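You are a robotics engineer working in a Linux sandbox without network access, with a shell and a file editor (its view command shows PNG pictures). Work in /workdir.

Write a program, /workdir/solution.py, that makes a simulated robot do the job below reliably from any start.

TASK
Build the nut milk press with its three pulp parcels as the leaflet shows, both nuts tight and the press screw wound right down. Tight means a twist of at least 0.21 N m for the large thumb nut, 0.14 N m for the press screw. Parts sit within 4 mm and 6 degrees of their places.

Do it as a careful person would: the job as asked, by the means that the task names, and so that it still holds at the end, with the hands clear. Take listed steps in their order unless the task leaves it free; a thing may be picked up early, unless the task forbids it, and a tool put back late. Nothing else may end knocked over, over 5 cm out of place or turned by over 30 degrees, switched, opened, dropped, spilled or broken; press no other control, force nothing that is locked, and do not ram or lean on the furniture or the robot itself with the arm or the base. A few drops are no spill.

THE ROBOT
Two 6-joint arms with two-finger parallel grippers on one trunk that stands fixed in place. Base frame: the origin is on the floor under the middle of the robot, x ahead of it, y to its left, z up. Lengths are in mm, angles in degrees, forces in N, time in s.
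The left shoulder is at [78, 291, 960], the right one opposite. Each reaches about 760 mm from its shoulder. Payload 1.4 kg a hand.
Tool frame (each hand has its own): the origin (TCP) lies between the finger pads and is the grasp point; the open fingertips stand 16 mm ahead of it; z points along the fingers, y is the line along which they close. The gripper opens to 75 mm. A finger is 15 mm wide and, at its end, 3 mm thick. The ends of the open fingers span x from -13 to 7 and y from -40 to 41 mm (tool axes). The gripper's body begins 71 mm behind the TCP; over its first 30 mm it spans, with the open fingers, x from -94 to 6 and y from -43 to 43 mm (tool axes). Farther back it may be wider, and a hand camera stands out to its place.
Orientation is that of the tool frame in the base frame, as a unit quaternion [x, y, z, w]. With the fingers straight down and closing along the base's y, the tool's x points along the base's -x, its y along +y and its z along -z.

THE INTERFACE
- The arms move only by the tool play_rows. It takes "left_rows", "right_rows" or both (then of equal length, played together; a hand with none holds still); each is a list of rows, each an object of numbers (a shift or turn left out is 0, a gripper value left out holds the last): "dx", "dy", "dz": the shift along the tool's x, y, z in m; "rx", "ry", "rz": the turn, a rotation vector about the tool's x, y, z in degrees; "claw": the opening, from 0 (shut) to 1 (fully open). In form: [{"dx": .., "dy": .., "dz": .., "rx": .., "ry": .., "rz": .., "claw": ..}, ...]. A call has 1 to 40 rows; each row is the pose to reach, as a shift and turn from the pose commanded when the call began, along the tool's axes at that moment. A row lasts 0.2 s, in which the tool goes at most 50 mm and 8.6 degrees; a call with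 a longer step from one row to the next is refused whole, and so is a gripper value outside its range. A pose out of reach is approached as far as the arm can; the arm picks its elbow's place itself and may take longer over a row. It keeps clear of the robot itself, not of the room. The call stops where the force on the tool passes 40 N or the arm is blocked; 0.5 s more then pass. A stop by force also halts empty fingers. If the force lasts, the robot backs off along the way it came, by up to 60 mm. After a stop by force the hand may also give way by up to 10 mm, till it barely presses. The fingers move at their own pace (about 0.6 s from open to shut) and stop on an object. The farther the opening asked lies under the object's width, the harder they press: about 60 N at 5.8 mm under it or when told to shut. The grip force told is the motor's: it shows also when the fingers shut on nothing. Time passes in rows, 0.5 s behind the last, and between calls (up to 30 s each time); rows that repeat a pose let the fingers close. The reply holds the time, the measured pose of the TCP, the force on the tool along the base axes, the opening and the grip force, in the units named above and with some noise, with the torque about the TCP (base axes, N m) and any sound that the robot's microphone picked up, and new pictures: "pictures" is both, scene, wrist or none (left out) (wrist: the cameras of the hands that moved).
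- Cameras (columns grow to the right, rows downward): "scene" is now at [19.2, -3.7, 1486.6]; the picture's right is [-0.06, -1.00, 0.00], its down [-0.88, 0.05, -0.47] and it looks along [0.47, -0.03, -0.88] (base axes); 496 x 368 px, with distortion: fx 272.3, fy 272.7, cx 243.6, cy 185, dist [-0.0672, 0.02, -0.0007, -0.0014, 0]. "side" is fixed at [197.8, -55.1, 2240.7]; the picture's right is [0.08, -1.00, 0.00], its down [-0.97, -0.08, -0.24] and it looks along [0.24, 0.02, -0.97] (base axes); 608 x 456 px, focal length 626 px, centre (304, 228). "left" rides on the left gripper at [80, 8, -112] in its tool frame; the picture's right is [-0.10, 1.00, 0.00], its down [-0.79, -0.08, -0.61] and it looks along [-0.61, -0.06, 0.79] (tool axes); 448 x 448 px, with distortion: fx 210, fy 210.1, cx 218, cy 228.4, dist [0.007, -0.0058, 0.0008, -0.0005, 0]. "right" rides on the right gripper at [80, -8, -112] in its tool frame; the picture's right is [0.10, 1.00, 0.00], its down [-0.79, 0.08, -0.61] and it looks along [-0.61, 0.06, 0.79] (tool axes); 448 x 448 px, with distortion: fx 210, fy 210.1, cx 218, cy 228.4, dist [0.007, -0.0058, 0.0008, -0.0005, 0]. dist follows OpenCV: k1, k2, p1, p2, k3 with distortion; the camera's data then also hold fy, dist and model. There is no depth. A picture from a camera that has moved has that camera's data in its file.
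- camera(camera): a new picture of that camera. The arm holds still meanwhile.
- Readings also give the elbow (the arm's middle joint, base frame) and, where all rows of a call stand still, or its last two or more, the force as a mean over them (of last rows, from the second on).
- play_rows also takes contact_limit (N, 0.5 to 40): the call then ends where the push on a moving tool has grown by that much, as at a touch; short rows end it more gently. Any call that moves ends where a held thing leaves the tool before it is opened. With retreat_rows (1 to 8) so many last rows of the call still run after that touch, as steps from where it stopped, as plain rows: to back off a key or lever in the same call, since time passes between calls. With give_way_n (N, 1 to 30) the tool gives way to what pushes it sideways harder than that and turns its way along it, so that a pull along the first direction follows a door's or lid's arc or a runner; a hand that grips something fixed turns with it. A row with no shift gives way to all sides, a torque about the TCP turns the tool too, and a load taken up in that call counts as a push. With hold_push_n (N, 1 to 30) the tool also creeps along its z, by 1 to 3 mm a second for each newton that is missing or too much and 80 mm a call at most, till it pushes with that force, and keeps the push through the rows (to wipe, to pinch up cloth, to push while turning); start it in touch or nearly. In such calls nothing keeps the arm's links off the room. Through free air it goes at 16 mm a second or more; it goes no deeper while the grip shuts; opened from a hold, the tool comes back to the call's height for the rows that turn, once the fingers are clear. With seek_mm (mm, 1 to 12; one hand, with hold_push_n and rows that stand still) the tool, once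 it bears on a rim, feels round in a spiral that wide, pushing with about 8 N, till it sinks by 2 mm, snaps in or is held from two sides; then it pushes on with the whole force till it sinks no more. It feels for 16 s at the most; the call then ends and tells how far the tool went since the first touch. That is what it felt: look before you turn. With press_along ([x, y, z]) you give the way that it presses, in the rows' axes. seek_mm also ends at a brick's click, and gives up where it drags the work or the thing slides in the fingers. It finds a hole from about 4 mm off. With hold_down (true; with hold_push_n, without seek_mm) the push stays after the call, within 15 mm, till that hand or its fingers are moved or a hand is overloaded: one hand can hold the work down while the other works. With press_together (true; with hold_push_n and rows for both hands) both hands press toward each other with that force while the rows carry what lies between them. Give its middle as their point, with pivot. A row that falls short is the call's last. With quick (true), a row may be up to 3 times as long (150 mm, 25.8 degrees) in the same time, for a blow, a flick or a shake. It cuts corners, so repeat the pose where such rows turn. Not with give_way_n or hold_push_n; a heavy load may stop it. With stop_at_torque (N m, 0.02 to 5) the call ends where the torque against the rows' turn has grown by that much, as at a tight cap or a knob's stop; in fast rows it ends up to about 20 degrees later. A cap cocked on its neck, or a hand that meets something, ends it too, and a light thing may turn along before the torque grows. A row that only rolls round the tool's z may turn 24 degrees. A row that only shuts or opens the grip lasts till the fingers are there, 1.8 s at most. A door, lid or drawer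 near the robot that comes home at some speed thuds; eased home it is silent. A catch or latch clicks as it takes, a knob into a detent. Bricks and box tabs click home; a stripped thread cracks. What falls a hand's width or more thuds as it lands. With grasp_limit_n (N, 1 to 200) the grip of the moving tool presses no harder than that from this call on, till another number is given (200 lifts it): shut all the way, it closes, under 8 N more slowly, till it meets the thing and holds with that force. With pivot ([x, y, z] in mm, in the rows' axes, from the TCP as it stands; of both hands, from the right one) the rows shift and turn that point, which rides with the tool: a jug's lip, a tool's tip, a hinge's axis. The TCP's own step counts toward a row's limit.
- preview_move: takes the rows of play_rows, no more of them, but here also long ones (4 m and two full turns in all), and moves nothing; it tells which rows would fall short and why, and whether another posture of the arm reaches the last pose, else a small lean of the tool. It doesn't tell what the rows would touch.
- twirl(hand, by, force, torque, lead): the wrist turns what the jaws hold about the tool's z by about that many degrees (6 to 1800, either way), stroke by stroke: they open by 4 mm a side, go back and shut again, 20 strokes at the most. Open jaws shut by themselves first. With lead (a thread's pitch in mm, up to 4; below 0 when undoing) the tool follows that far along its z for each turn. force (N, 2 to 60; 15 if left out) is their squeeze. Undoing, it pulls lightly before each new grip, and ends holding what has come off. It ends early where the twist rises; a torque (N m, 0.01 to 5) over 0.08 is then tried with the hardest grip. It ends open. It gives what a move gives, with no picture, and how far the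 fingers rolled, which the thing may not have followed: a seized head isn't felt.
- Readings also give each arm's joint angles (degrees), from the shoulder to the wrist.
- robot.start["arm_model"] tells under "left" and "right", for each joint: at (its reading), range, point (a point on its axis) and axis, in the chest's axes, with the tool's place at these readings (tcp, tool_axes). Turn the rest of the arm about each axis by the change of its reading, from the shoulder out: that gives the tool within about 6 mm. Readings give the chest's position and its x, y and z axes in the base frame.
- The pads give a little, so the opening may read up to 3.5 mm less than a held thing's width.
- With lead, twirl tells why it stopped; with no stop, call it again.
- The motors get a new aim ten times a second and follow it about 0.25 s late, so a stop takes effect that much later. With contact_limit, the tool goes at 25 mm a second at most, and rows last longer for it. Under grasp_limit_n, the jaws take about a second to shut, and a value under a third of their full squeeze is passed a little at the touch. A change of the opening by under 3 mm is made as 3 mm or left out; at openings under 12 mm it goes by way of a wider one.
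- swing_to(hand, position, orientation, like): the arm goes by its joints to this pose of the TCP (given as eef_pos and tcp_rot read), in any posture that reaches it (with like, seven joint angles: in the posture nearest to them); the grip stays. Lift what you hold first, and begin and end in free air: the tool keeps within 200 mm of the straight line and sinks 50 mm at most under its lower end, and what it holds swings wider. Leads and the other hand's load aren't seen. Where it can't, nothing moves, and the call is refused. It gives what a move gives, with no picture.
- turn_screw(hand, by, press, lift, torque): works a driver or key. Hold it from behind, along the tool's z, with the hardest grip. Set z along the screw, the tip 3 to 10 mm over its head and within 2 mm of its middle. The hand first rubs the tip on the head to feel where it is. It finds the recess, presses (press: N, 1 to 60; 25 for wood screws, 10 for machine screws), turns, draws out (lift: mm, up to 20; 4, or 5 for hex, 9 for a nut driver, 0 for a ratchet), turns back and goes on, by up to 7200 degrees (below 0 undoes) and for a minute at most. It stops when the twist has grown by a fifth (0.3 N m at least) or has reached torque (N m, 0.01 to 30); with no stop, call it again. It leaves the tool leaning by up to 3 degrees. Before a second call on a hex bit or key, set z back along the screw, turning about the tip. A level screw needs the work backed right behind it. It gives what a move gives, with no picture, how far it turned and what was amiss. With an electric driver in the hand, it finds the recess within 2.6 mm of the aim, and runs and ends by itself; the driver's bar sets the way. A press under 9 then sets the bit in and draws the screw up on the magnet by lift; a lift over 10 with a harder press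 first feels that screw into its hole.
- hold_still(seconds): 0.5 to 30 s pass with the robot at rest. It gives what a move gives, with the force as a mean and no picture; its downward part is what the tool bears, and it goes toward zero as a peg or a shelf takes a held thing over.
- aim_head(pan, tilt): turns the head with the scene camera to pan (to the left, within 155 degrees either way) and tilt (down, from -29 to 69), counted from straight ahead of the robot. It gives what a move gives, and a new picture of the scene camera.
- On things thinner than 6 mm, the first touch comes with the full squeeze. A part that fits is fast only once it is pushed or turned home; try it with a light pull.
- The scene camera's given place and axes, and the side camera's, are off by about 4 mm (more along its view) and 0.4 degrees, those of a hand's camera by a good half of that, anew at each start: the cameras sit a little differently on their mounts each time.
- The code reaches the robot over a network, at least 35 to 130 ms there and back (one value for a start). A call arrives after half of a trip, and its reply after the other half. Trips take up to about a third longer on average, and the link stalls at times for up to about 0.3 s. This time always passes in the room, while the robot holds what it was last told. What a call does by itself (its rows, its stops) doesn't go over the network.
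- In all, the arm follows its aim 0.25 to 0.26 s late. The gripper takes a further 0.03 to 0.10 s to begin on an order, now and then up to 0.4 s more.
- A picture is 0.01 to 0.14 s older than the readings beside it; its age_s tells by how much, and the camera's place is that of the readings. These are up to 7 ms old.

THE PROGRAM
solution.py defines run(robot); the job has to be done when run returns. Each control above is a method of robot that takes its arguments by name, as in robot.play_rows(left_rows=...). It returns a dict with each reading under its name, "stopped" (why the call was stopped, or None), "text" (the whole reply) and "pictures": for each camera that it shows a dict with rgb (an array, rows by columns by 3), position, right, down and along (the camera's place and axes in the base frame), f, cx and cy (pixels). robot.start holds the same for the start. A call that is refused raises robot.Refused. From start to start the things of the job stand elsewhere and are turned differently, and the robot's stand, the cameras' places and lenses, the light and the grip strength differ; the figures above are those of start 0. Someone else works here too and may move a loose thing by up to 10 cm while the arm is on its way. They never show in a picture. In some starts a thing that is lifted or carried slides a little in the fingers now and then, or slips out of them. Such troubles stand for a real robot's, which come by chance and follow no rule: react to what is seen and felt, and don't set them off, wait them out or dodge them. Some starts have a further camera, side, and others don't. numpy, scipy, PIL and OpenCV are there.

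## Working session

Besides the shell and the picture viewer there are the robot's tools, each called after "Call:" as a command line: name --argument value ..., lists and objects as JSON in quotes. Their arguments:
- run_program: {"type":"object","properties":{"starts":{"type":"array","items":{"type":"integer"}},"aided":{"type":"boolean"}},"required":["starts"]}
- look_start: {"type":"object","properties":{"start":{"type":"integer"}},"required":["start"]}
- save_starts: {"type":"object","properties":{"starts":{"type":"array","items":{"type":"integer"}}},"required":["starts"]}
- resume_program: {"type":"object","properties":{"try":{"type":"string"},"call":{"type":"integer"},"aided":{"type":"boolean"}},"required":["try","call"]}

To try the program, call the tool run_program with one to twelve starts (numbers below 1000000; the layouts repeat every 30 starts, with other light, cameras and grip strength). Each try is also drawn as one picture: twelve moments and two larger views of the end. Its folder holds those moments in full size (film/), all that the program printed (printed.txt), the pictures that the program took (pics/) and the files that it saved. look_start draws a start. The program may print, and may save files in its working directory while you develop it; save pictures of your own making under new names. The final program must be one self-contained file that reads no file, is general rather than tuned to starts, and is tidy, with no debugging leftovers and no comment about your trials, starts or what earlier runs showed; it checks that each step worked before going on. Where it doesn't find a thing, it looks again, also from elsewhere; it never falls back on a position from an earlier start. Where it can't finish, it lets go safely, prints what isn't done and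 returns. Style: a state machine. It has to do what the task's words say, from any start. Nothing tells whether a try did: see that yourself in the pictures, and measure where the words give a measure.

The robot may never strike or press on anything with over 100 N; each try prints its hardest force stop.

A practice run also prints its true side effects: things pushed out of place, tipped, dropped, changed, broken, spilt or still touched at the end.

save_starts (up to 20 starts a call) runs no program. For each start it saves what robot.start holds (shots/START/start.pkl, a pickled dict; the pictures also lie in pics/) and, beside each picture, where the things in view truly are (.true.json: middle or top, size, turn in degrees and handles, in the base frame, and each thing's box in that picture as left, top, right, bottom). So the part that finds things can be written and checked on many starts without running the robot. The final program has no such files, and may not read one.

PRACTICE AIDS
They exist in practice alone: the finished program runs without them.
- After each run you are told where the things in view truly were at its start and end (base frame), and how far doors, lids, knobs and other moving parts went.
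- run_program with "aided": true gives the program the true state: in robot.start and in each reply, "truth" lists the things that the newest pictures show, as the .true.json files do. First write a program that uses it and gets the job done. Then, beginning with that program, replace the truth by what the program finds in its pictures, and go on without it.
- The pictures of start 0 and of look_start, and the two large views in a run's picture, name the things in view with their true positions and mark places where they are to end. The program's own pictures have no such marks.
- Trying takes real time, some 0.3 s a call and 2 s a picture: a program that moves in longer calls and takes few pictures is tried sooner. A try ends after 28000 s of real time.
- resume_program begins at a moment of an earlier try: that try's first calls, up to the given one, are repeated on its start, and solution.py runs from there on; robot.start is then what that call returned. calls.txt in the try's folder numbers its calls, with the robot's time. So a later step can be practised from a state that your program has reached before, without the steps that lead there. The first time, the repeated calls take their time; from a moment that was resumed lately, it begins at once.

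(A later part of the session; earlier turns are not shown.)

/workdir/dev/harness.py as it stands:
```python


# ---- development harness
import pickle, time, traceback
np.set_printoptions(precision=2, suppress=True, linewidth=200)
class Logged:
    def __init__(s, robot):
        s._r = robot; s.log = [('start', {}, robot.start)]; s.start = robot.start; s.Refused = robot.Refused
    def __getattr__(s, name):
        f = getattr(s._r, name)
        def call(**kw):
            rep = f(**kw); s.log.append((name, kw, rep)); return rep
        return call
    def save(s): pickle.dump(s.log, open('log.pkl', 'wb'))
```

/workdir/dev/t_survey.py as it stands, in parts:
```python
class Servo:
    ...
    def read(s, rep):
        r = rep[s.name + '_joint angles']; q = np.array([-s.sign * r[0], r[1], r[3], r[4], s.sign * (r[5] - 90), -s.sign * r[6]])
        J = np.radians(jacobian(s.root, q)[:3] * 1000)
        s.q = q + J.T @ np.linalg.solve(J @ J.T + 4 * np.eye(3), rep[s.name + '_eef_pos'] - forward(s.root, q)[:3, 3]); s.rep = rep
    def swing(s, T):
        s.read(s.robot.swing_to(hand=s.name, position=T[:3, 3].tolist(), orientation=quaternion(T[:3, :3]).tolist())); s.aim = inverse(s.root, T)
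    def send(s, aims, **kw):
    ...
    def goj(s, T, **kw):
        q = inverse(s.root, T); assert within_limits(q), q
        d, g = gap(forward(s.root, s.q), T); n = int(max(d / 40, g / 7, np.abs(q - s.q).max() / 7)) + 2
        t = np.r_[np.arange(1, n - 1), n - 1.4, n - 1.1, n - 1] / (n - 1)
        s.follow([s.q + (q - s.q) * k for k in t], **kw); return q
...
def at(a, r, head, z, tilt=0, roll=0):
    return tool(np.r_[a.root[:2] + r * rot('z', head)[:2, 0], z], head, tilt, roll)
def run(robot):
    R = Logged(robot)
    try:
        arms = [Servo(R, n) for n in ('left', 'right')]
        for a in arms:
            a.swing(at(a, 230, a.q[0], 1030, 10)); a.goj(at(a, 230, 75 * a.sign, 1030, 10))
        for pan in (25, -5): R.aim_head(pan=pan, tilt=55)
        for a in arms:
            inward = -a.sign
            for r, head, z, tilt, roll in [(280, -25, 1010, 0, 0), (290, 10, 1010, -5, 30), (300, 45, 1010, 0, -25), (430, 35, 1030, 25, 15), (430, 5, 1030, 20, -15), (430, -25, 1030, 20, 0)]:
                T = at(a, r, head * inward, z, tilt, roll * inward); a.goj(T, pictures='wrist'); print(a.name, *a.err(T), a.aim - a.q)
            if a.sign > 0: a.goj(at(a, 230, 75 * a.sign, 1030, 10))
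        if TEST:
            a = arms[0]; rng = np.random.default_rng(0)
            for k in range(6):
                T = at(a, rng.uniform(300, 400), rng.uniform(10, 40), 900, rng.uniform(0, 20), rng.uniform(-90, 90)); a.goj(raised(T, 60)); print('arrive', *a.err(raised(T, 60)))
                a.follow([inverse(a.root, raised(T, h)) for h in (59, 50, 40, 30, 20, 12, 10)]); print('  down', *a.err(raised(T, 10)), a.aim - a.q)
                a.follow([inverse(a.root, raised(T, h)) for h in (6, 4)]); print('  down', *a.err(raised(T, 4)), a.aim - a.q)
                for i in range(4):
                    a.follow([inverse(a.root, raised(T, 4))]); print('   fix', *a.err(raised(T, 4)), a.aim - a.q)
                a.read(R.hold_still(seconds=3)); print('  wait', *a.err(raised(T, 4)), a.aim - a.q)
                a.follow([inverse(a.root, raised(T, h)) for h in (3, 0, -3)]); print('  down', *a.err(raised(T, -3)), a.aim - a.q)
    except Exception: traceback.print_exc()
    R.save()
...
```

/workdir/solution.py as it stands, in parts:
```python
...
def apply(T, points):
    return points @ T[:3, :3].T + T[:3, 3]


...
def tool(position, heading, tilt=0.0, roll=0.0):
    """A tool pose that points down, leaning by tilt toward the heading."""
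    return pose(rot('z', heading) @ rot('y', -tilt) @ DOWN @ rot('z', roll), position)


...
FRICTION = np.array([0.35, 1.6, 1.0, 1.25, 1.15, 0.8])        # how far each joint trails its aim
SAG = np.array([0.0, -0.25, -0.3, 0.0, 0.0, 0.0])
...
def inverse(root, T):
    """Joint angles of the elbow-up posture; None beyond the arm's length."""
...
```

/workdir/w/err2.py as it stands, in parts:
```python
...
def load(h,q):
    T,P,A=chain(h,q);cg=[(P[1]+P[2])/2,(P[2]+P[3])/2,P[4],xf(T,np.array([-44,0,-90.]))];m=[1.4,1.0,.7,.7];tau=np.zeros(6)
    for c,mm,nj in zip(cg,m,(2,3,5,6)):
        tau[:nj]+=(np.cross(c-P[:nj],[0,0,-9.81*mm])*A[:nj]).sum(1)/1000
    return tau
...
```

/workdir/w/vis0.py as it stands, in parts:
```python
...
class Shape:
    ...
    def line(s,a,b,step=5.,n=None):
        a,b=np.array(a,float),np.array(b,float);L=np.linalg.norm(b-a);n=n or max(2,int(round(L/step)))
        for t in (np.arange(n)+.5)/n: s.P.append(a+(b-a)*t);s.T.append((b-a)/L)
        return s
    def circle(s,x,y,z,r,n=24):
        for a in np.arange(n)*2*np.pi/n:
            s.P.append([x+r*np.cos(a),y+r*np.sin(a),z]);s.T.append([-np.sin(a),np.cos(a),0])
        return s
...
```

Call:
run_program --starts '[0,1]'

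```text
start 0: the program ran to its end; ended at 15 s after 7 calls; force stops 0; side effects: none; picture: runs/007_start0/film.png
truly, at the start (base frame, mm): press base middle [607.0, 54.0, 846.0], turned -89.0 degrees; catch cup middle [434.0, 40.0, 758.0], turned -29.0 degrees; brass sieve middle [458.0, -46.0, 752.0], turned -94.0 degrees; drip pan middle [688.0, -172.0, 748.0], turned -90.0 degrees; short drain rack middle [722.0, -319.0, 745.0], turned 14.0 degrees; pulp parcel middle [481.0, -130.0, 748.0], turned 1.0 degrees; long press rack middle [553.0, 364.0, 744.0], turned -89.0 degrees; pulp parcel middle [536.0, -222.0, 748.0], turned -2.0 degrees; long press rack middle [722.0, 365.0, 744.0], turned -174.0 degrees; pulp parcel middle [563.0, -359.0, 748.0], turned -125.0 degrees; pressing board middle [751.0, 154.0, 748.0], turned -89.0 degrees; red thrust block middle [362.0, 34.0, 748.0], turned -85.0 degrees; green cross bar middle [418.0, 323.0, 747.0], turned 83.0 degrees; steel collar middle [391.0, -342.0, 744.0], turned 87.0 degrees; steel collar middle [374.0, -56.0, 744.0], turned -158.0 degrees; large thumb nut middle [422.0, -210.0, 747.0], turned -61.0 degrees
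truly, at the end (base frame, mm): press base middle [607.0, 54.0, 846.0], turned -89.0 degrees; catch cup middle [434.0, 40.0, 758.0], turned -29.0 degrees; brass sieve middle [458.0, -46.0, 752.0], turned -94.0 degrees; drip pan middle [688.0, -172.0, 748.0], turned -90.0 degrees; short drain rack middle [722.0, -319.0, 745.0], turned 14.0 degrees; pulp parcel middle [481.0, -130.0, 748.0], turned 1.0 degrees; long press rack middle [553.0, 364.0, 744.0], turned -89.0 degrees; pulp parcel middle [536.0, -222.0, 748.0], turned -2.0 degrees; long press rack middle [722.0, 365.0, 744.0], turned -174.0 degrees; pulp parcel middle [563.0, -359.0, 748.0], turned -125.0 degrees; pressing board middle [751.0, 154.0, 748.0], turned -89.0 degrees; red thrust block middle [362.0, 34.0, 748.0], turned -85.0 degrees; green cross bar middle [418.0, 323.0, 747.0], turned 83.0 degrees; steel collar middle [391.0, -342.0, 744.0], turned 87.0 degrees; steel collar middle [374.0, -56.0, 744.0], turned -158.0 degrees; large thumb nut middle [422.0, -210.0, 747.0], turned -61.0 degrees
left [-2.14 -0.04  3.13] 0.686798559929319 [-0.48  1.53 -1.61  1.2  -0.97 -0.59]
Traceback (most recent call last):
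  File "solution.py", line 225, in run
    T = at(a, r, head * inward, z, tilt, roll * inward); a.goj(T, pictures='wrist'); print(a.name, *a.err(T), a.aim - a.q)
                                                         ~~~~~^^^^^^^^^^^^^^^^^^^^^
  File "solution.py", line 207, in goj
    q = inverse(s.root, T); assert within_limits(q), q
                                   ~~~~~~~~~~~~~^^^
AssertionError: [ -6.32  17.57  78.35  89.06   0.32 -26.34]

start 1: the program ran to its end; ended at 17 s after 7 calls; force stops 0; side effects: none; picture: runs/007_start1/film.png
truly, at the start (base frame, mm): press base middle [503.0, 109.0, 846.0], turned -92.0 degrees; catch cup middle [275.0, 219.0, 758.0], turned -18.0 degrees; brass sieve middle [289.0, -84.0, 752.0], turned 2.0 degrees; drip pan middle [670.0, -200.0, 748.0], turned 82.0 degrees; short drain rack middle [530.0, -329.0, 745.0], turned 177.0 degrees; pulp parcel middle [413.0, -77.0, 748.0], turned -16.0 degrees; long press rack middle [425.0, 381.0, 744.0], turned -88.0 degrees; pulp parcel middle [485.0, -210.0, 748.0], turned 27.0 degrees; long press rack middle [509.0, 370.0, 744.0], turned -94.0 degrees; pulp parcel middle [357.0, -358.0, 748.0], turned 157.0 degrees; pressing board middle [617.0, 390.0, 748.0], turned -105.0 degrees; red thrust block middle [651.0, 165.0, 748.0], turned -169.0 degrees; green cross bar middle [351.0, 387.0, 747.0], turned -85.0 degrees; steel collar middle [317.0, 37.0, 744.0], turned 44.0 degrees; steel collar middle [269.0, 57.0, 744.0], turned -28.0 degrees; large thumb nut middle [381.0, -197.0, 747.0], turned -89.0 degrees
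truly, at the end (base frame, mm): press base middle [503.0, 109.0, 846.0], turned -92.0 degrees; catch cup middle [275.0, 219.0, 758.0], turned -18.0 degrees; brass sieve middle [289.0, -84.0, 752.0], turned 2.0 degrees; drip pan middle [670.0, -200.0, 748.0], turned 82.0 degrees; short drain rack middle [530.0, -329.0, 745.0], turned 177.0 degrees; pulp parcel middle [413.0, -77.0, 748.0], turned -16.0 degrees; long press rack middle [425.0, 381.0, 744.0], turned -88.0 degrees; pulp parcel middle [485.0, -210.0, 748.0], turned 27.0 degrees; long press rack middle [509.0, 370.0, 744.0], turned -94.0 degrees; pulp parcel middle [357.0, -358.0, 748.0], turned 157.0 degrees; pressing board middle [617.0, 390.0, 748.0], turned -105.0 degrees; red thrust block middle [651.0, 165.0, 748.0], turned -169.0 degrees; green cross bar middle [351.0, 387.0, 747.0], turned -85.0 degrees; steel collar middle [317.0, 37.0, 744.0], turned 44.0 degrees; steel collar middle [269.0, 57.0, 744.0], turned -28.0 degrees; large thumb nut middle [381.0, -197.0, 747.0], turned -89.0 degrees
left [ 0.68 -1.91 -0.36] 0.8256364122806582 [-0.45  1.16 -1.17  1.26 -0.41 -0.63]
Traceback (most recent call last):
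  File "solution.py", line 225, in run
    T = at(a, r, head * inward, z, tilt, roll * inward); a.goj(T, pictures='wrist'); print(a.name, *a.err(T), a.aim - a.q)
                                                         ~~~~~^^^^^^^^^^^^^^^^^^^^^
  File "solution.py", line 207, in goj
    q = inverse(s.root, T); assert within_limits(q), q
                                   ~~~~~~~~~~~~~^^^
AssertionError: [ -6.32  17.57  78.35  89.06   0.32 -26.34]
```

```bash
cd /workdir; python -c "
from solution import *
root=np.array([60.,300,960])
for z in (900,930,960,990,1020):
  print(z,[ (r,) + tuple(np.round(q[2:4]).astype(int).tolist()) for r in range(200,480,40) for q in [inverse(root,tool([60+r-44,300,z],0))] if q is not None])
class A: root=root
for r, head, z, tilt, roll in [(300, -25, 1000, 8, 0), (290, 10, 1000, 5, 30), (300, 45, 1000, 8, -25), (450, 35, 1030, 28, 15), (450, 5, 1030, 25, -15), (450, -25, 1030, 25, 0),(230,0,1030,10,0)]:
  T=at(A,r,head,z,tilt,roll);print(inverse(root,T),apply(T,np.array([80,0,-112])))
"; sed -i 's/\[(280, -25, 1010, 0, 0).*(430, -25, 1030, 20, 0)\]/[(300, -25, 1000, 8, 0), (290, 10, 1000, 5, 30), (300, 45, 1000, 8, -25), (450, 35, 1030, 28, 15), (450, 5, 1030, 25, -15), (450, -25, 1030, 25, 0)]/' dev/t_survey.py; cat src/a_*.py src/b_*.py dev/harness.py dev/t_survey.py > solution.py
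```

```text
900 [(200, 135, 59), (240, 127, 57), (280, 118, 57), (320, 108, 59), (360, 97, 61), (400, 85, 65), (440, 69, 71)]
930 [(200, 129, 66), (240, 122, 64), (280, 113, 64), (320, 103, 65), (360, 92, 68), (400, 79, 72), (440, 63, 78)]
960 [(200, 123, 73), (240, 116, 71), (280, 107, 71), (320, 98, 72), (360, 86, 74), (400, 73, 78), (440, 55, 85)]
990 [(200, 116, 80), (240, 109, 78), (280, 101, 78), (320, 91, 79), (360, 79, 81), (400, 65, 86), (440, 43, 94)]
1020 [(200, 108, 87), (240, 101, 85), (280, 93, 85), (320, 83, 86), (360, 71, 88), (400, 54, 94)]
[-25.     8.48  90.05  73.46  -0.    -0.  ] [ 245.97  213.28 1099.78]
[ 5.99  7.94 90.99 76.08  0.35 26.  ] [ 261.07  376.07 1105.54]
[ 48.36   7.69  91.09  73.23  -0.47 -21.67] [ 234.25  426.43 1100.82]
[33.41 24.74 64.71 62.56  0.75 13.59] [ 317.78  505.78 1092.61]
[  6.56  28.48  58.29  68.24  -0.66 -13.59] [ 393.17  308.36 1098.85]
[-25.    28.9   57.51  68.6   -0.    -0.  ] [ 359.23  160.47 1097.7 ]
[ 0.   -7.64 99.35 78.28  0.    0.  ] [ 191.77  300.   1126.41]
```

Call:
run_program --starts '[0]'

```text
start 0: the program ran to its end; ended at 148 s after 73 calls; force stops 0; side effects: none; picture: runs/008_start0/film.png
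truly, at the start (base frame, mm): press base middle [607.0, 54.0, 846.0], turned -89.0 degrees; catch cup middle [434.0, 40.0, 758.0], turned -29.0 degrees; brass sieve middle [458.0, -46.0, 752.0], turned -94.0 degrees; drip pan middle [688.0, -172.0, 748.0], turned -90.0 degrees; short drain rack middle [722.0, -319.0, 745.0], turned 14.0 degrees; pulp parcel middle [481.0, -130.0, 748.0], turned 1.0 degrees; long press rack middle [553.0, 364.0, 744.0], turned -89.0 degrees; pulp parcel middle [536.0, -222.0, 748.0], turned -2.0 degrees; long press rack middle [722.0, 365.0, 744.0], turned -174.0 degrees; pulp parcel middle [563.0, -359.0, 748.0], turned -125.0 degrees; pressing board middle [751.0, 154.0, 748.0], turned -89.0 degrees; red thrust block middle [362.0, 34.0, 748.0], turned -85.0 degrees; green cross bar middle [418.0, 323.0, 747.0], turned 83.0 degrees; steel collar middle [391.0, -342.0, 744.0], turned 87.0 degrees; steel collar middle [374.0, -56.0, 744.0], turned -158.0 degrees; large thumb nut middle [422.0, -210.0, 747.0], turned -61.0 degrees
truly, at the end (base frame, mm): press base middle [607.0, 54.0, 846.0], turned -89.0 degrees; catch cup middle [434.0, 40.0, 758.0], turned -29.0 degrees; brass sieve middle [458.0, -46.0, 752.0], turned -94.0 degrees; drip pan middle [688.0, -172.0, 748.0], turned -90.0 degrees; short drain rack middle [722.0, -319.0, 745.0], turned 14.0 degrees; pulp parcel middle [481.0, -130.0, 748.0], turned 1.0 degrees; long press rack middle [553.0, 364.0, 744.0], turned -89.0 degrees; pulp parcel middle [536.0, -222.0, 748.0], turned -2.0 degrees; long press rack middle [722.0, 365.0, 744.0], turned -174.0 degrees; pulp parcel middle [563.0, -359.0, 748.0], turned -125.0 degrees; pressing board middle [751.0,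 154.0, 748.0], turned -89.0 degrees; red thrust block middle [362.0, 34.0, 748.0], turned -85.0 degrees; green cross bar middle [418.0, 323.0, 747.0], turned 83.0 degrees; steel collar middle [391.0, -342.0, 744.0], turned 87.0 degrees; steel collar middle [374.0, -56.0, 744.0], turned -158.0 degrees; large thumb nut middle [422.0, -210.0, 747.0], turned -61.0 degrees
 -1.04  0.62  0.7 ]
   fix [-0.97 -0.31 -0.92] 0.2670208616397288 [ 0.31  1.14 -1.15 -1.03 -0.71  0.7 ]
   fix [0.77 0.29 0.13] 0.15435137999892679 [ 0.31  1.08 -1.04 -1.01  0.54  0.7 ]
  wait [1.29 0.34 0.39] 0.18035366702724726 [ 0.3   1.03 -0.92 -1.02  0.54  0.7 ]
  down [1.26 0.35 0.94] 0.3460566281881314 [ 0.21  1.25  0.73 -0.84 -0.6   0.6 ]
arrive [-1.35  0.48 -0.41] 0.463708312791112
  down [-1.2   0.62  1.09] 0.27699309533549965 [-0.46  1.54  0.75 -1.17  1.07  0.36]
  down [ 0.31  0.47 -0.61] 0.2633782182160566 [-0.53  1.25  1.04 -1.38  1.09 -0.83]
   fix [-0.77 -0.   -3.72] 0.2497036996006803 [-0.54 -1.53  0.43 -0.7   1.12 -1.05]
   fix [ 0.54 -0.61 -0.73] 0.29496866809421296 [-0.44 -1.71 -1.26  0.96  1.02 -0.68]
   fix [ 0.16  2.08 -0.  ] 0.16141220116507682 [ 0.06 -1.7   0.45  0.97  0.99  0.44]
   fix [-0.25 -1.14  0.36] 0.29778187708677406 [-0.41 -1.66  0.43  0.93 -0.47 -0.82]
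  wait [-0.43 -1.38  0.49] 0.2467297523330052 [-0.38 -1.61  0.39  0.92 -0.46 -0.72]
  down [0.33 0.78 2.87] 0.3189472537896576 [-0.02  1.6   0.62 -0.93  1.02 -0.82]
arrive [-0.05 -2.73 -0.7 ] 0.2828675163945745
  down [-0.04  0.1   0.41] 0.2974259011002052 [ 0.36  1.57  0.63 -0.96  0.96  0.63]
  down [ 0.88 -0.5   0.62] 0.23304849119526097 [ 0.47  1.22  1.31 -1.45 -0.53  0.64]
   fix [-0.47  0.67 -2.4 ] 0.2909186151881013 [ 0.42 -1.91  1.05 -1.21 -0.51  0.44]
   fix [-0.2  -0.96 -0.58] 0.19403772220396592 [-0.28 -1.95 -1.36  1.05 -0.42 -0.86]
   fix [0.71 0.43 2.67] 0.31049169147905703 [ 0.36 -1.72 -1.07  0.82 -0.51 -0.76]
   fix [-3.1  -1.37 -5.11] 0.42424920002619876 [-0.08  1.31 -0.31 -0.36 -0.53 -0.57]
  wait [-2.75 -1.33 -5.48] 0.37228937254142214 [-0.09  1.27 -0.32 -0.25 -0.53 -0.57]
  down [-2.55  0.75  1.42] 0.3197118563177825 [ 0.28  1.65 -0.52 -0.8  -0.58  0.58]
arrive [5.95 0.82 7.31] 1.5130022711236601
  down [-0.32 -0.39 -2.48] 0.9272183849593311 [-0.15  0.9   1.24 -1.23  0.89  0.56]
  down [-2.2  -0.32 -3.47] 0.6835064314577468 [ 0.27  0.61  0.78 -1.04 -0.54 -0.49]
   fix [-0.58  0.58  0.89] 0.20429202210796274 [ 0.14 -1.29 -1.25  0.85 -0.5   0.45]
   fix [-0.18 -0.05  0.71] 0.2925311130363475 [-0.04  0.84 -1.36  0.85  0.75  0.44]
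   fix [1.92 0.4  1.51] 0.3795397639096807 [ 0.18  0.87 -1.06  0.87 -0.48  0.44]
   fix [ 0.88 -0.31  0.7 ] 0.25498106359063044 [-0.01  0.88  0.89  0.86 -0.47  0.45]
  wait [ 0.36 -0.32  0.21] 0.19357403696331388 [-0.01  0.87  0.79  0.87 -0.47  0.45]
  down [0.21 1.06 1.53] 0.18888104213800092 [ 0.03  1.07  1.02 -1.21  0.68  0.43]
```

```bash
cd /workdir; python - <<'E'
s=open('dev/t_survey.py').read()
open('dev/servo0.py','w').write(s[:s.index('def run(robot)')])
E
cat > dev/t_fric.py <<'E'
def run(robot):
    R = Logged(robot); D = []
    a = Servo(R, 'left'); a.swing(at(a, 230, a.q[0], 1030, 10)); a.goj(at(a, 380, 35, 900, 10, 60))
    def step(tag, aims):
        a.send(aims); D.append((tag, a.aim.copy(), a.q.copy(), a.rep['clock'], np.r_[a.rep['left_force'], a.rep['left_wrist_torque']]))
    c = a.q + SAG; amp = FRICTION + 1.0
    step('go', [c - amp, c - amp])
    for k in np.r_[np.linspace(-1, 1, 41), np.linspace(1, -1, 41)]: step('stair', [c + amp * k])
    for rep in range(2):
        for g in (1, -1):
            for k in (.8, 1, 1.1, 1.2, 1.3, 1.5, 1.7, 2.0):
                m = a.q + SAG; step('pulse %.1f' % (g * k), [m + g * k * FRICTION, m])
    rng = np.random.default_rng(0)
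    for n in (8, 8, 8, 8, 8, 8):
        m = a.q + SAG + rng.uniform(-.4, .4, 6)
        step('dither', [m + (-1) ** i * FRICTION * (1.5 - .6 * i / n) for i in range(n)] + [m])
    pickle.dump(D, open('fric.pkl', 'wb'))
E
cat src/a_*.py src/b_*.py dev/harness.py dev/servo0.py dev/t_fric.py > solution.py; head -20 runs/008_start0/printed.txt
cat > dev/plot.py <<'E'
import numpy as np, cv2
def plot(series, w=600, h=400, title='', lines=True):
    im=np.full((h,w,3),255,np.uint8);X=np.concatenate([s[0] for s in series]);Y=np.concatenate([s[1] for s in series])
    x0,x1,y0,y1=X.min(),X.max()+1e-9,Y.min(),Y.max()+1e-9
    f=lambda x,y:(int(45+(x-x0)/(x1-x0)*(w-55)),int(h-25-(y-y0)/(y1-y0)*(h-45)))
    def ticks(a,b):
        s=10**np.floor(np.log10((b-a)/3));s*=[1,2,5][int(np.searchsorted([8,16],(b-a)/s))];return np.arange(np.ceil(a/s)*s,b,s)
    for t in ticks(x0,x1): cv2.line(im,f(t,y0),f(t,y1),(220,220,220));cv2.putText(im,'%g'%round(t,5),(f(t,y0)[0]-10,h-8),0,.4,(0,0,0))
    for t in ticks(y0,y1): cv2.line(im,f(x0,t),f(x1,t),(220,220,220));cv2.putText(im,'%g'%round(t,5),(2,f(x0,t)[1]+4),0,.4,(0,0,0))
    for s,c in zip(series,[(200,0,0),(0,0,220),(0,140,0),(160,0,160),(0,150,150),(0,0,0)]*9):
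        p=[f(x,y) for x,y in zip(s[0],s[1])]
        if lines: cv2.polylines(im,[np.array(p)],False,c,1,cv2.LINE_AA)
        for q in p: cv2.circle(im,q,2,c,-1)
    cv2.putText(im,title,(50,14),0,.5,(0,0,0));return im
def grid(ims,cols,path='/workdir/w/a.png'):
    h=max(i.shape[0] for i in ims);w=max(i.shape[1] for i in ims);W=np.zeros((-(-len(ims)//cols)*h,cols*w,3),np.uint8)
    for k,i in enumerate(ims): W[k//cols*h:k//cols*h+i.shape[0],k%cols*w:k%cols*w+i.shape[1]]=i
    cv2.imwrite(path,W[:,:,::-1])
E
```

```text
left [-1.81  0.09  3.41] 0.48852518457002303 [-0.46  1.15 -1.17 -1.18 -1.01 -0.49]
left [0.9  0.28 0.31] 0.3615171461946491 [-0.51  0.86  0.84  1.07 -0.88 -0.88]
left [-0.55 -1.17  1.  ] 0.48326224427012027 [-0.38 -1.46  0.64 -1.02  0.99  0.88]
left [-1.15  0.32  1.28] 0.18837239426420604 [ 0.36  1.53 -1.45 -0.98 -0.96 -0.88]
left [ 1.15 -0.96  1.9 ] 0.379321269761921 [ 0.49  1.51 -1.08  1.08  0.93  0.96]
left [2.02 1.73 0.28] 0.25912716745397435 [ 0.27  1.04 -0.34  0.95 -0.93 -0.88]
right [ 0.44  0.04 -0.13] 0.5137240756070882 [ 0.43  1.06 -1.   -1.47 -1.18  0.65]
right [ 0.36 -0.08  1.36] 0.9203989000952656 [ 0.52 -1.24  0.39  1.42  0.71  1.15]
right [2.39 0.56 0.17] 0.5237863662122044 [ 0.38  0.96 -0.85 -1.01 -1.05 -1.07]
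right [-2.4  -1.2  -0.29] 0.5980461287116143 [-0.31  1.07 -0.93 -1.52  1.07  1.15]
right [-2.82 -0.09 -0.12] 0.14026596508262085 [-0.33  1.9  -2.21  1.87 -0.99 -0.95]
right [0.09 0.38 0.69] 0.27818658929207574 [-0.4   1.48 -1.34  1.15  1.14  0.95]
arrive [-2.93 -1.08 -2.3 ] 0.5126445475201197
  down [-0.75  1.74  0.33] 0.3804111208849768 [ 0.16  1.25  0.93 -1.02 -0.83  0.33]
  down [-0.63  0.58 -0.31] 0.48100614987541146 [-0.23  1.06  1.14 -1.34  0.74 -0.85]
   fix [-1.33 -0.56 -3.2 ] 0.43393064201551623 [-0.19 -1.01  0.51 -0.9  -0.82 -0.49]
   fix [-0.26  1.08 -1.42] 0.4177427587435573 [ 0.07 -1.08 -1.41  1.13  0.56  0.59]
   fix [ 1.67 -0.62  2.47] 0.20170259357418446 [-0.14 -1.13 -0.76  0.71 -0.81  0.76]
   fix [2.03 0.33 2.37] 0.3644853777766186 [-0.03 -1.18  1.13 -1.14 -0.7   0.52]
  wait [0.84 0.34 0.3 ] 0.27002770951513116 [-0.03 -1.14  0.58 -0.76 -0.71  0.52]
```

Call:
run_program --starts '[1]'

```text
start 1: the program ran to its end; ended at 127 s after 123 calls; force stops 0; side effects: none; picture: runs/009_start1/film.png
truly, at the start (base frame, mm): press base middle [503.0, 109.0, 846.0], turned -92.0 degrees; catch cup middle [275.0, 219.0, 758.0], turned -18.0 degrees; brass sieve middle [289.0, -84.0, 752.0], turned 2.0 degrees; drip pan middle [670.0, -200.0, 748.0], turned 82.0 degrees; short drain rack middle [530.0, -329.0, 745.0], turned 177.0 degrees; pulp parcel middle [413.0, -77.0, 748.0], turned -16.0 degrees; long press rack middle [425.0, 381.0, 744.0], turned -88.0 degrees; pulp parcel middle [485.0, -210.0, 748.0], turned 27.0 degrees; long press rack middle [509.0, 370.0, 744.0], turned -94.0 degrees; pulp parcel middle [357.0, -358.0, 748.0], turned 157.0 degrees; pressing board middle [617.0, 390.0, 748.0], turned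 -105.0 degrees; red thrust block middle [651.0, 165.0, 748.0], turned -169.0 degrees; green cross bar middle [351.0, 387.0, 747.0], turned -85.0 degrees; steel collar middle [317.0, 37.0, 744.0], turned 44.0 degrees; steel collar middle [269.0, 57.0, 744.0], turned -28.0 degrees; large thumb nut middle [381.0, -197.0, 747.0], turned -89.0 degrees
truly, at the end (base frame, mm): press base middle [503.0, 109.0, 846.0], turned -92.0 degrees; catch cup middle [275.0, 219.0, 758.0], turned -18.0 degrees; brass sieve middle [289.0, -84.0, 752.0], turned 2.0 degrees; drip pan middle [670.0, -200.0, 748.0], turned 82.0 degrees; short drain rack middle [530.0, -329.0, 745.0], turned 177.0 degrees; pulp parcel middle [413.0, -77.0, 748.0], turned -16.0 degrees; long press rack middle [425.0, 381.0, 744.0], turned -88.0 degrees; pulp parcel middle [485.0, -210.0, 748.0], turned 27.0 degrees; long press rack middle [509.0, 370.0, 744.0], turned -94.0 degrees; pulp parcel middle [357.0, -358.0, 748.0], turned 157.0 degrees; pressing board middle [617.0, 390.0, 748.0], turned -105.0 degrees; red thrust block middle [651.0, 165.0, 748.0], turned -169.0 degrees; green cross bar middle [351.0, 387.0, 747.0], turned -85.0 degrees; steel collar middle [317.0, 37.0, 744.0], turned 44.0 degrees; steel collar middle [269.0, 57.0, 744.0], turned -28.0 degrees; large thumb nut middle [381.0, -197.0, 747.0], turned -89.0 degrees
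```

```bash
cd /workdir; cat > w/t4.py <<'E'
import pickle,numpy as np,sys
sys.path.insert(0,'dev');from plot import *
np.set_printoptions(precision=2,suppress=True,linewidth=200)
D=pickle.load(open('runs/009_start1/fric.pkl','rb'))
S=[d for d in D if d[0]=='stair'];A=np.array([d[1] for d in S]);Q=np.array([d[2] for d in S])
grid([plot([(A[:41,j]-A[:,j].mean(),Q[:41,j]-A[:,j].mean()),(A[41:,j]-A[:,j].mean(),Q[41:,j]-A[:,j].mean())],520,380,f'j{j+1}') for j in range(6)],3)
for p,d in zip(D,D[1:]):
    if d[0]!='stair': print(d[0],'dq',d[2]-p[2],'aim-q',d[1]-d[2])
E
python w/t4.py
```

```text
pulse 0.8 dq [ 0.12  0.16 -0.04  0.03  0.11  0.01] aim-q [-0.12 -0.41 -0.26 -0.03 -0.11 -0.01]
pulse 1.0 dq [ 0.09 -0.04  0.02  0.05 -0.    0.09] aim-q [-0.09 -0.21 -0.32 -0.05  0.   -0.09]
pulse 1.1 dq [0.04 0.   0.   0.   0.02 0.  ] aim-q [-0.04 -0.25 -0.3  -0.   -0.02 -0.  ]
pulse 1.2 dq [0. 0. 0. 0. 0. 0.] aim-q [ 0.   -0.25 -0.3   0.    0.    0.  ]
pulse 1.3 dq [ 0.02 -0.    0.    0.    0.01  0.  ] aim-q [-0.02 -0.25 -0.3  -0.   -0.01 -0.  ]
pulse 1.5 dq [ 0.    0.    0.02  0.01 -0.    0.1 ] aim-q [-0.   -0.25 -0.32 -0.01  0.   -0.1 ]
pulse 1.7 dq [-0.04  0.18 -0.01  0.3  -0.01  0.3 ] aim-q [ 0.04 -0.43 -0.29 -0.3   0.01 -0.3 ]
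pulse 2.0 dq [-0.02  0.7   0.45  0.36  0.29  0.31] aim-q [ 0.02 -0.95 -0.75 -0.36 -0.29 -0.31]
pulse -0.8 dq [0.01 0.01 0.01 0.   0.   0.1 ] aim-q [-0.01 -0.26 -0.31 -0.   -0.   -0.1 ]
pulse -1.0 dq [-0.   -0.01 -0.    0.01  0.   -0.  ] aim-q [ 0.   -0.24 -0.3  -0.01 -0.    0.  ]
pulse -1.1 dq [-0.09 -0.01 -0.01 -0.01  0.01  0.  ] aim-q [ 0.09 -0.24 -0.29  0.01 -0.01 -0.  ]
pulse -1.2 dq [-0.02 -0.01 -0.01  0.   -0.01 -0.  ] aim-q [ 0.02 -0.24 -0.29 -0.    0.01  0.  ]
pulse -1.3 dq [-0.02  0.04 -0.   -0.03 -0.01  0.  ] aim-q [ 0.02 -0.29 -0.3   0.03  0.01 -0.  ]
pulse -1.5 dq [-0.03  0.01 -0.04 -0.05 -0.01 -0.11] aim-q [ 0.03 -0.26 -0.26  0.05  0.01  0.11]
pulse -1.7 dq [-0.03 -0.05 -0.26 -0.03 -0.06 -0.09] aim-q [ 0.03 -0.2  -0.04  0.03  0.06  0.09]
pulse -2.0 dq [-0.03 -0.65 -0.74 -0.27 -0.22 -0.41] aim-q [0.03 0.4  0.44 0.27 0.22 0.41]
pulse 0.8 dq [ 0.03  0.01 -0.05  0.05 -0.09  0.01] aim-q [-0.03 -0.26 -0.25 -0.05  0.09 -0.01]
pulse 1.0 dq [ 0.02 -0.    0.    0.    0.01  0.  ] aim-q [-0.02 -0.25 -0.3  -0.   -0.01 -0.  ]
pulse 1.1 dq [-0.03  0.01  0.   -0.    0.09 -0.  ] aim-q [ 0.03 -0.26 -0.3   0.   -0.09  0.  ]
pulse 1.2 dq [ 0.01 -0.01 -0.01 -0.    0.01  0.  ] aim-q [-0.01 -0.24 -0.29  0.   -0.01 -0.  ]
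pulse 1.3 dq [-0.01  0.02  0.01  0.06  0.01 -0.01] aim-q [ 0.01 -0.27 -0.31 -0.06 -0.01  0.01]
pulse 1.5 dq [-0.02  0.02 -0.    0.08 -0.01  0.  ] aim-q [ 0.02 -0.27 -0.3  -0.08  0.01 -0.  ]
pulse 1.7 dq [ 0.    0.3  -0.04  0.27  0.    0.31] aim-q [-0.   -0.55 -0.26 -0.27 -0.   -0.31]
pulse 2.0 dq [-0.09  0.66  0.54  0.41  0.3   0.3 ] aim-q [ 0.09 -0.91 -0.84 -0.41 -0.3  -0.3 ]
pulse -0.8 dq [ 0.03 -0.01  0.04 -0.06  0.01 -0.  ] aim-q [-0.03 -0.24 -0.34  0.06 -0.01  0.  ]
pulse -1.0 dq [-0.   -0.01 -0.    0.01  0.   -0.  ] aim-q [ 0.   -0.24 -0.3  -0.01 -0.    0.  ]
pulse -1.1 dq [ 0.01 -0.01 -0.01 -0.    0.01  0.  ] aim-q [-0.01 -0.24 -0.29  0.   -0.01 -0.  ]
pulse -1.2 dq [-0.02  0.   -0.   -0.   -0.01 -0.  ] aim-q [ 0.02 -0.25 -0.3   0.    0.01  0.  ]
pulse -1.3 dq [ 0.02 -0.01 -0.    0.01  0.01 -0.  ] aim-q [-0.02 -0.24 -0.3  -0.01 -0.01  0.  ]
pulse -1.5 dq [ 0.03 -0.03 -0.02  0.   -0.09  0.  ] aim-q [-0.03 -0.22 -0.28 -0.    0.09 -0.  ]
pulse -1.7 dq [ 0.03 -0.07 -0.11 -0.02 -0.03 -0.1 ] aim-q [-0.03 -0.18 -0.19  0.02  0.03  0.1 ]
pulse -2.0 dq [ 0.02 -0.89 -0.28 -0.49 -0.29 -0.2 ] aim-q [-0.02  0.64 -0.02  0.49  0.29  0.2 ]
dither dq [ 0.09 -0.05 -0.4  -0.13 -0.01  0.4 ] aim-q [ 0.02 -0.38 -0.27 -0.26  0.26 -0.07]
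dither dq [ 0.07 -0.02 -0.02  0.3   0.09 -0.4 ] aim-q [ 0.02 -0.04 -0.25  0.05  0.16  0.  ]
dither dq [ 0.2  -0.12  0.01  0.02  0.05  0.  ] aim-q [ 0.08 -0.5  -0.12 -0.28  0.25  0.03]
dither dq [-0.19  0.02 -0.5  -0.11  0.06  0.1 ] aim-q [ 0.03 -0.33 -0.18 -0.19  0.08  0.02]
dither dq [ 0.05 -0.06  0.3   0.44  0.03  0.2 ] aim-q [ 0.04 -0.28 -0.2  -0.05  0.12 -0.08]
dither dq [ 0.07 -0.01 -0.26  0.08 -0.02 -0.2 ] aim-q [ 0.08 -0.33 -0.33  0.1   0.04  0.05]
```

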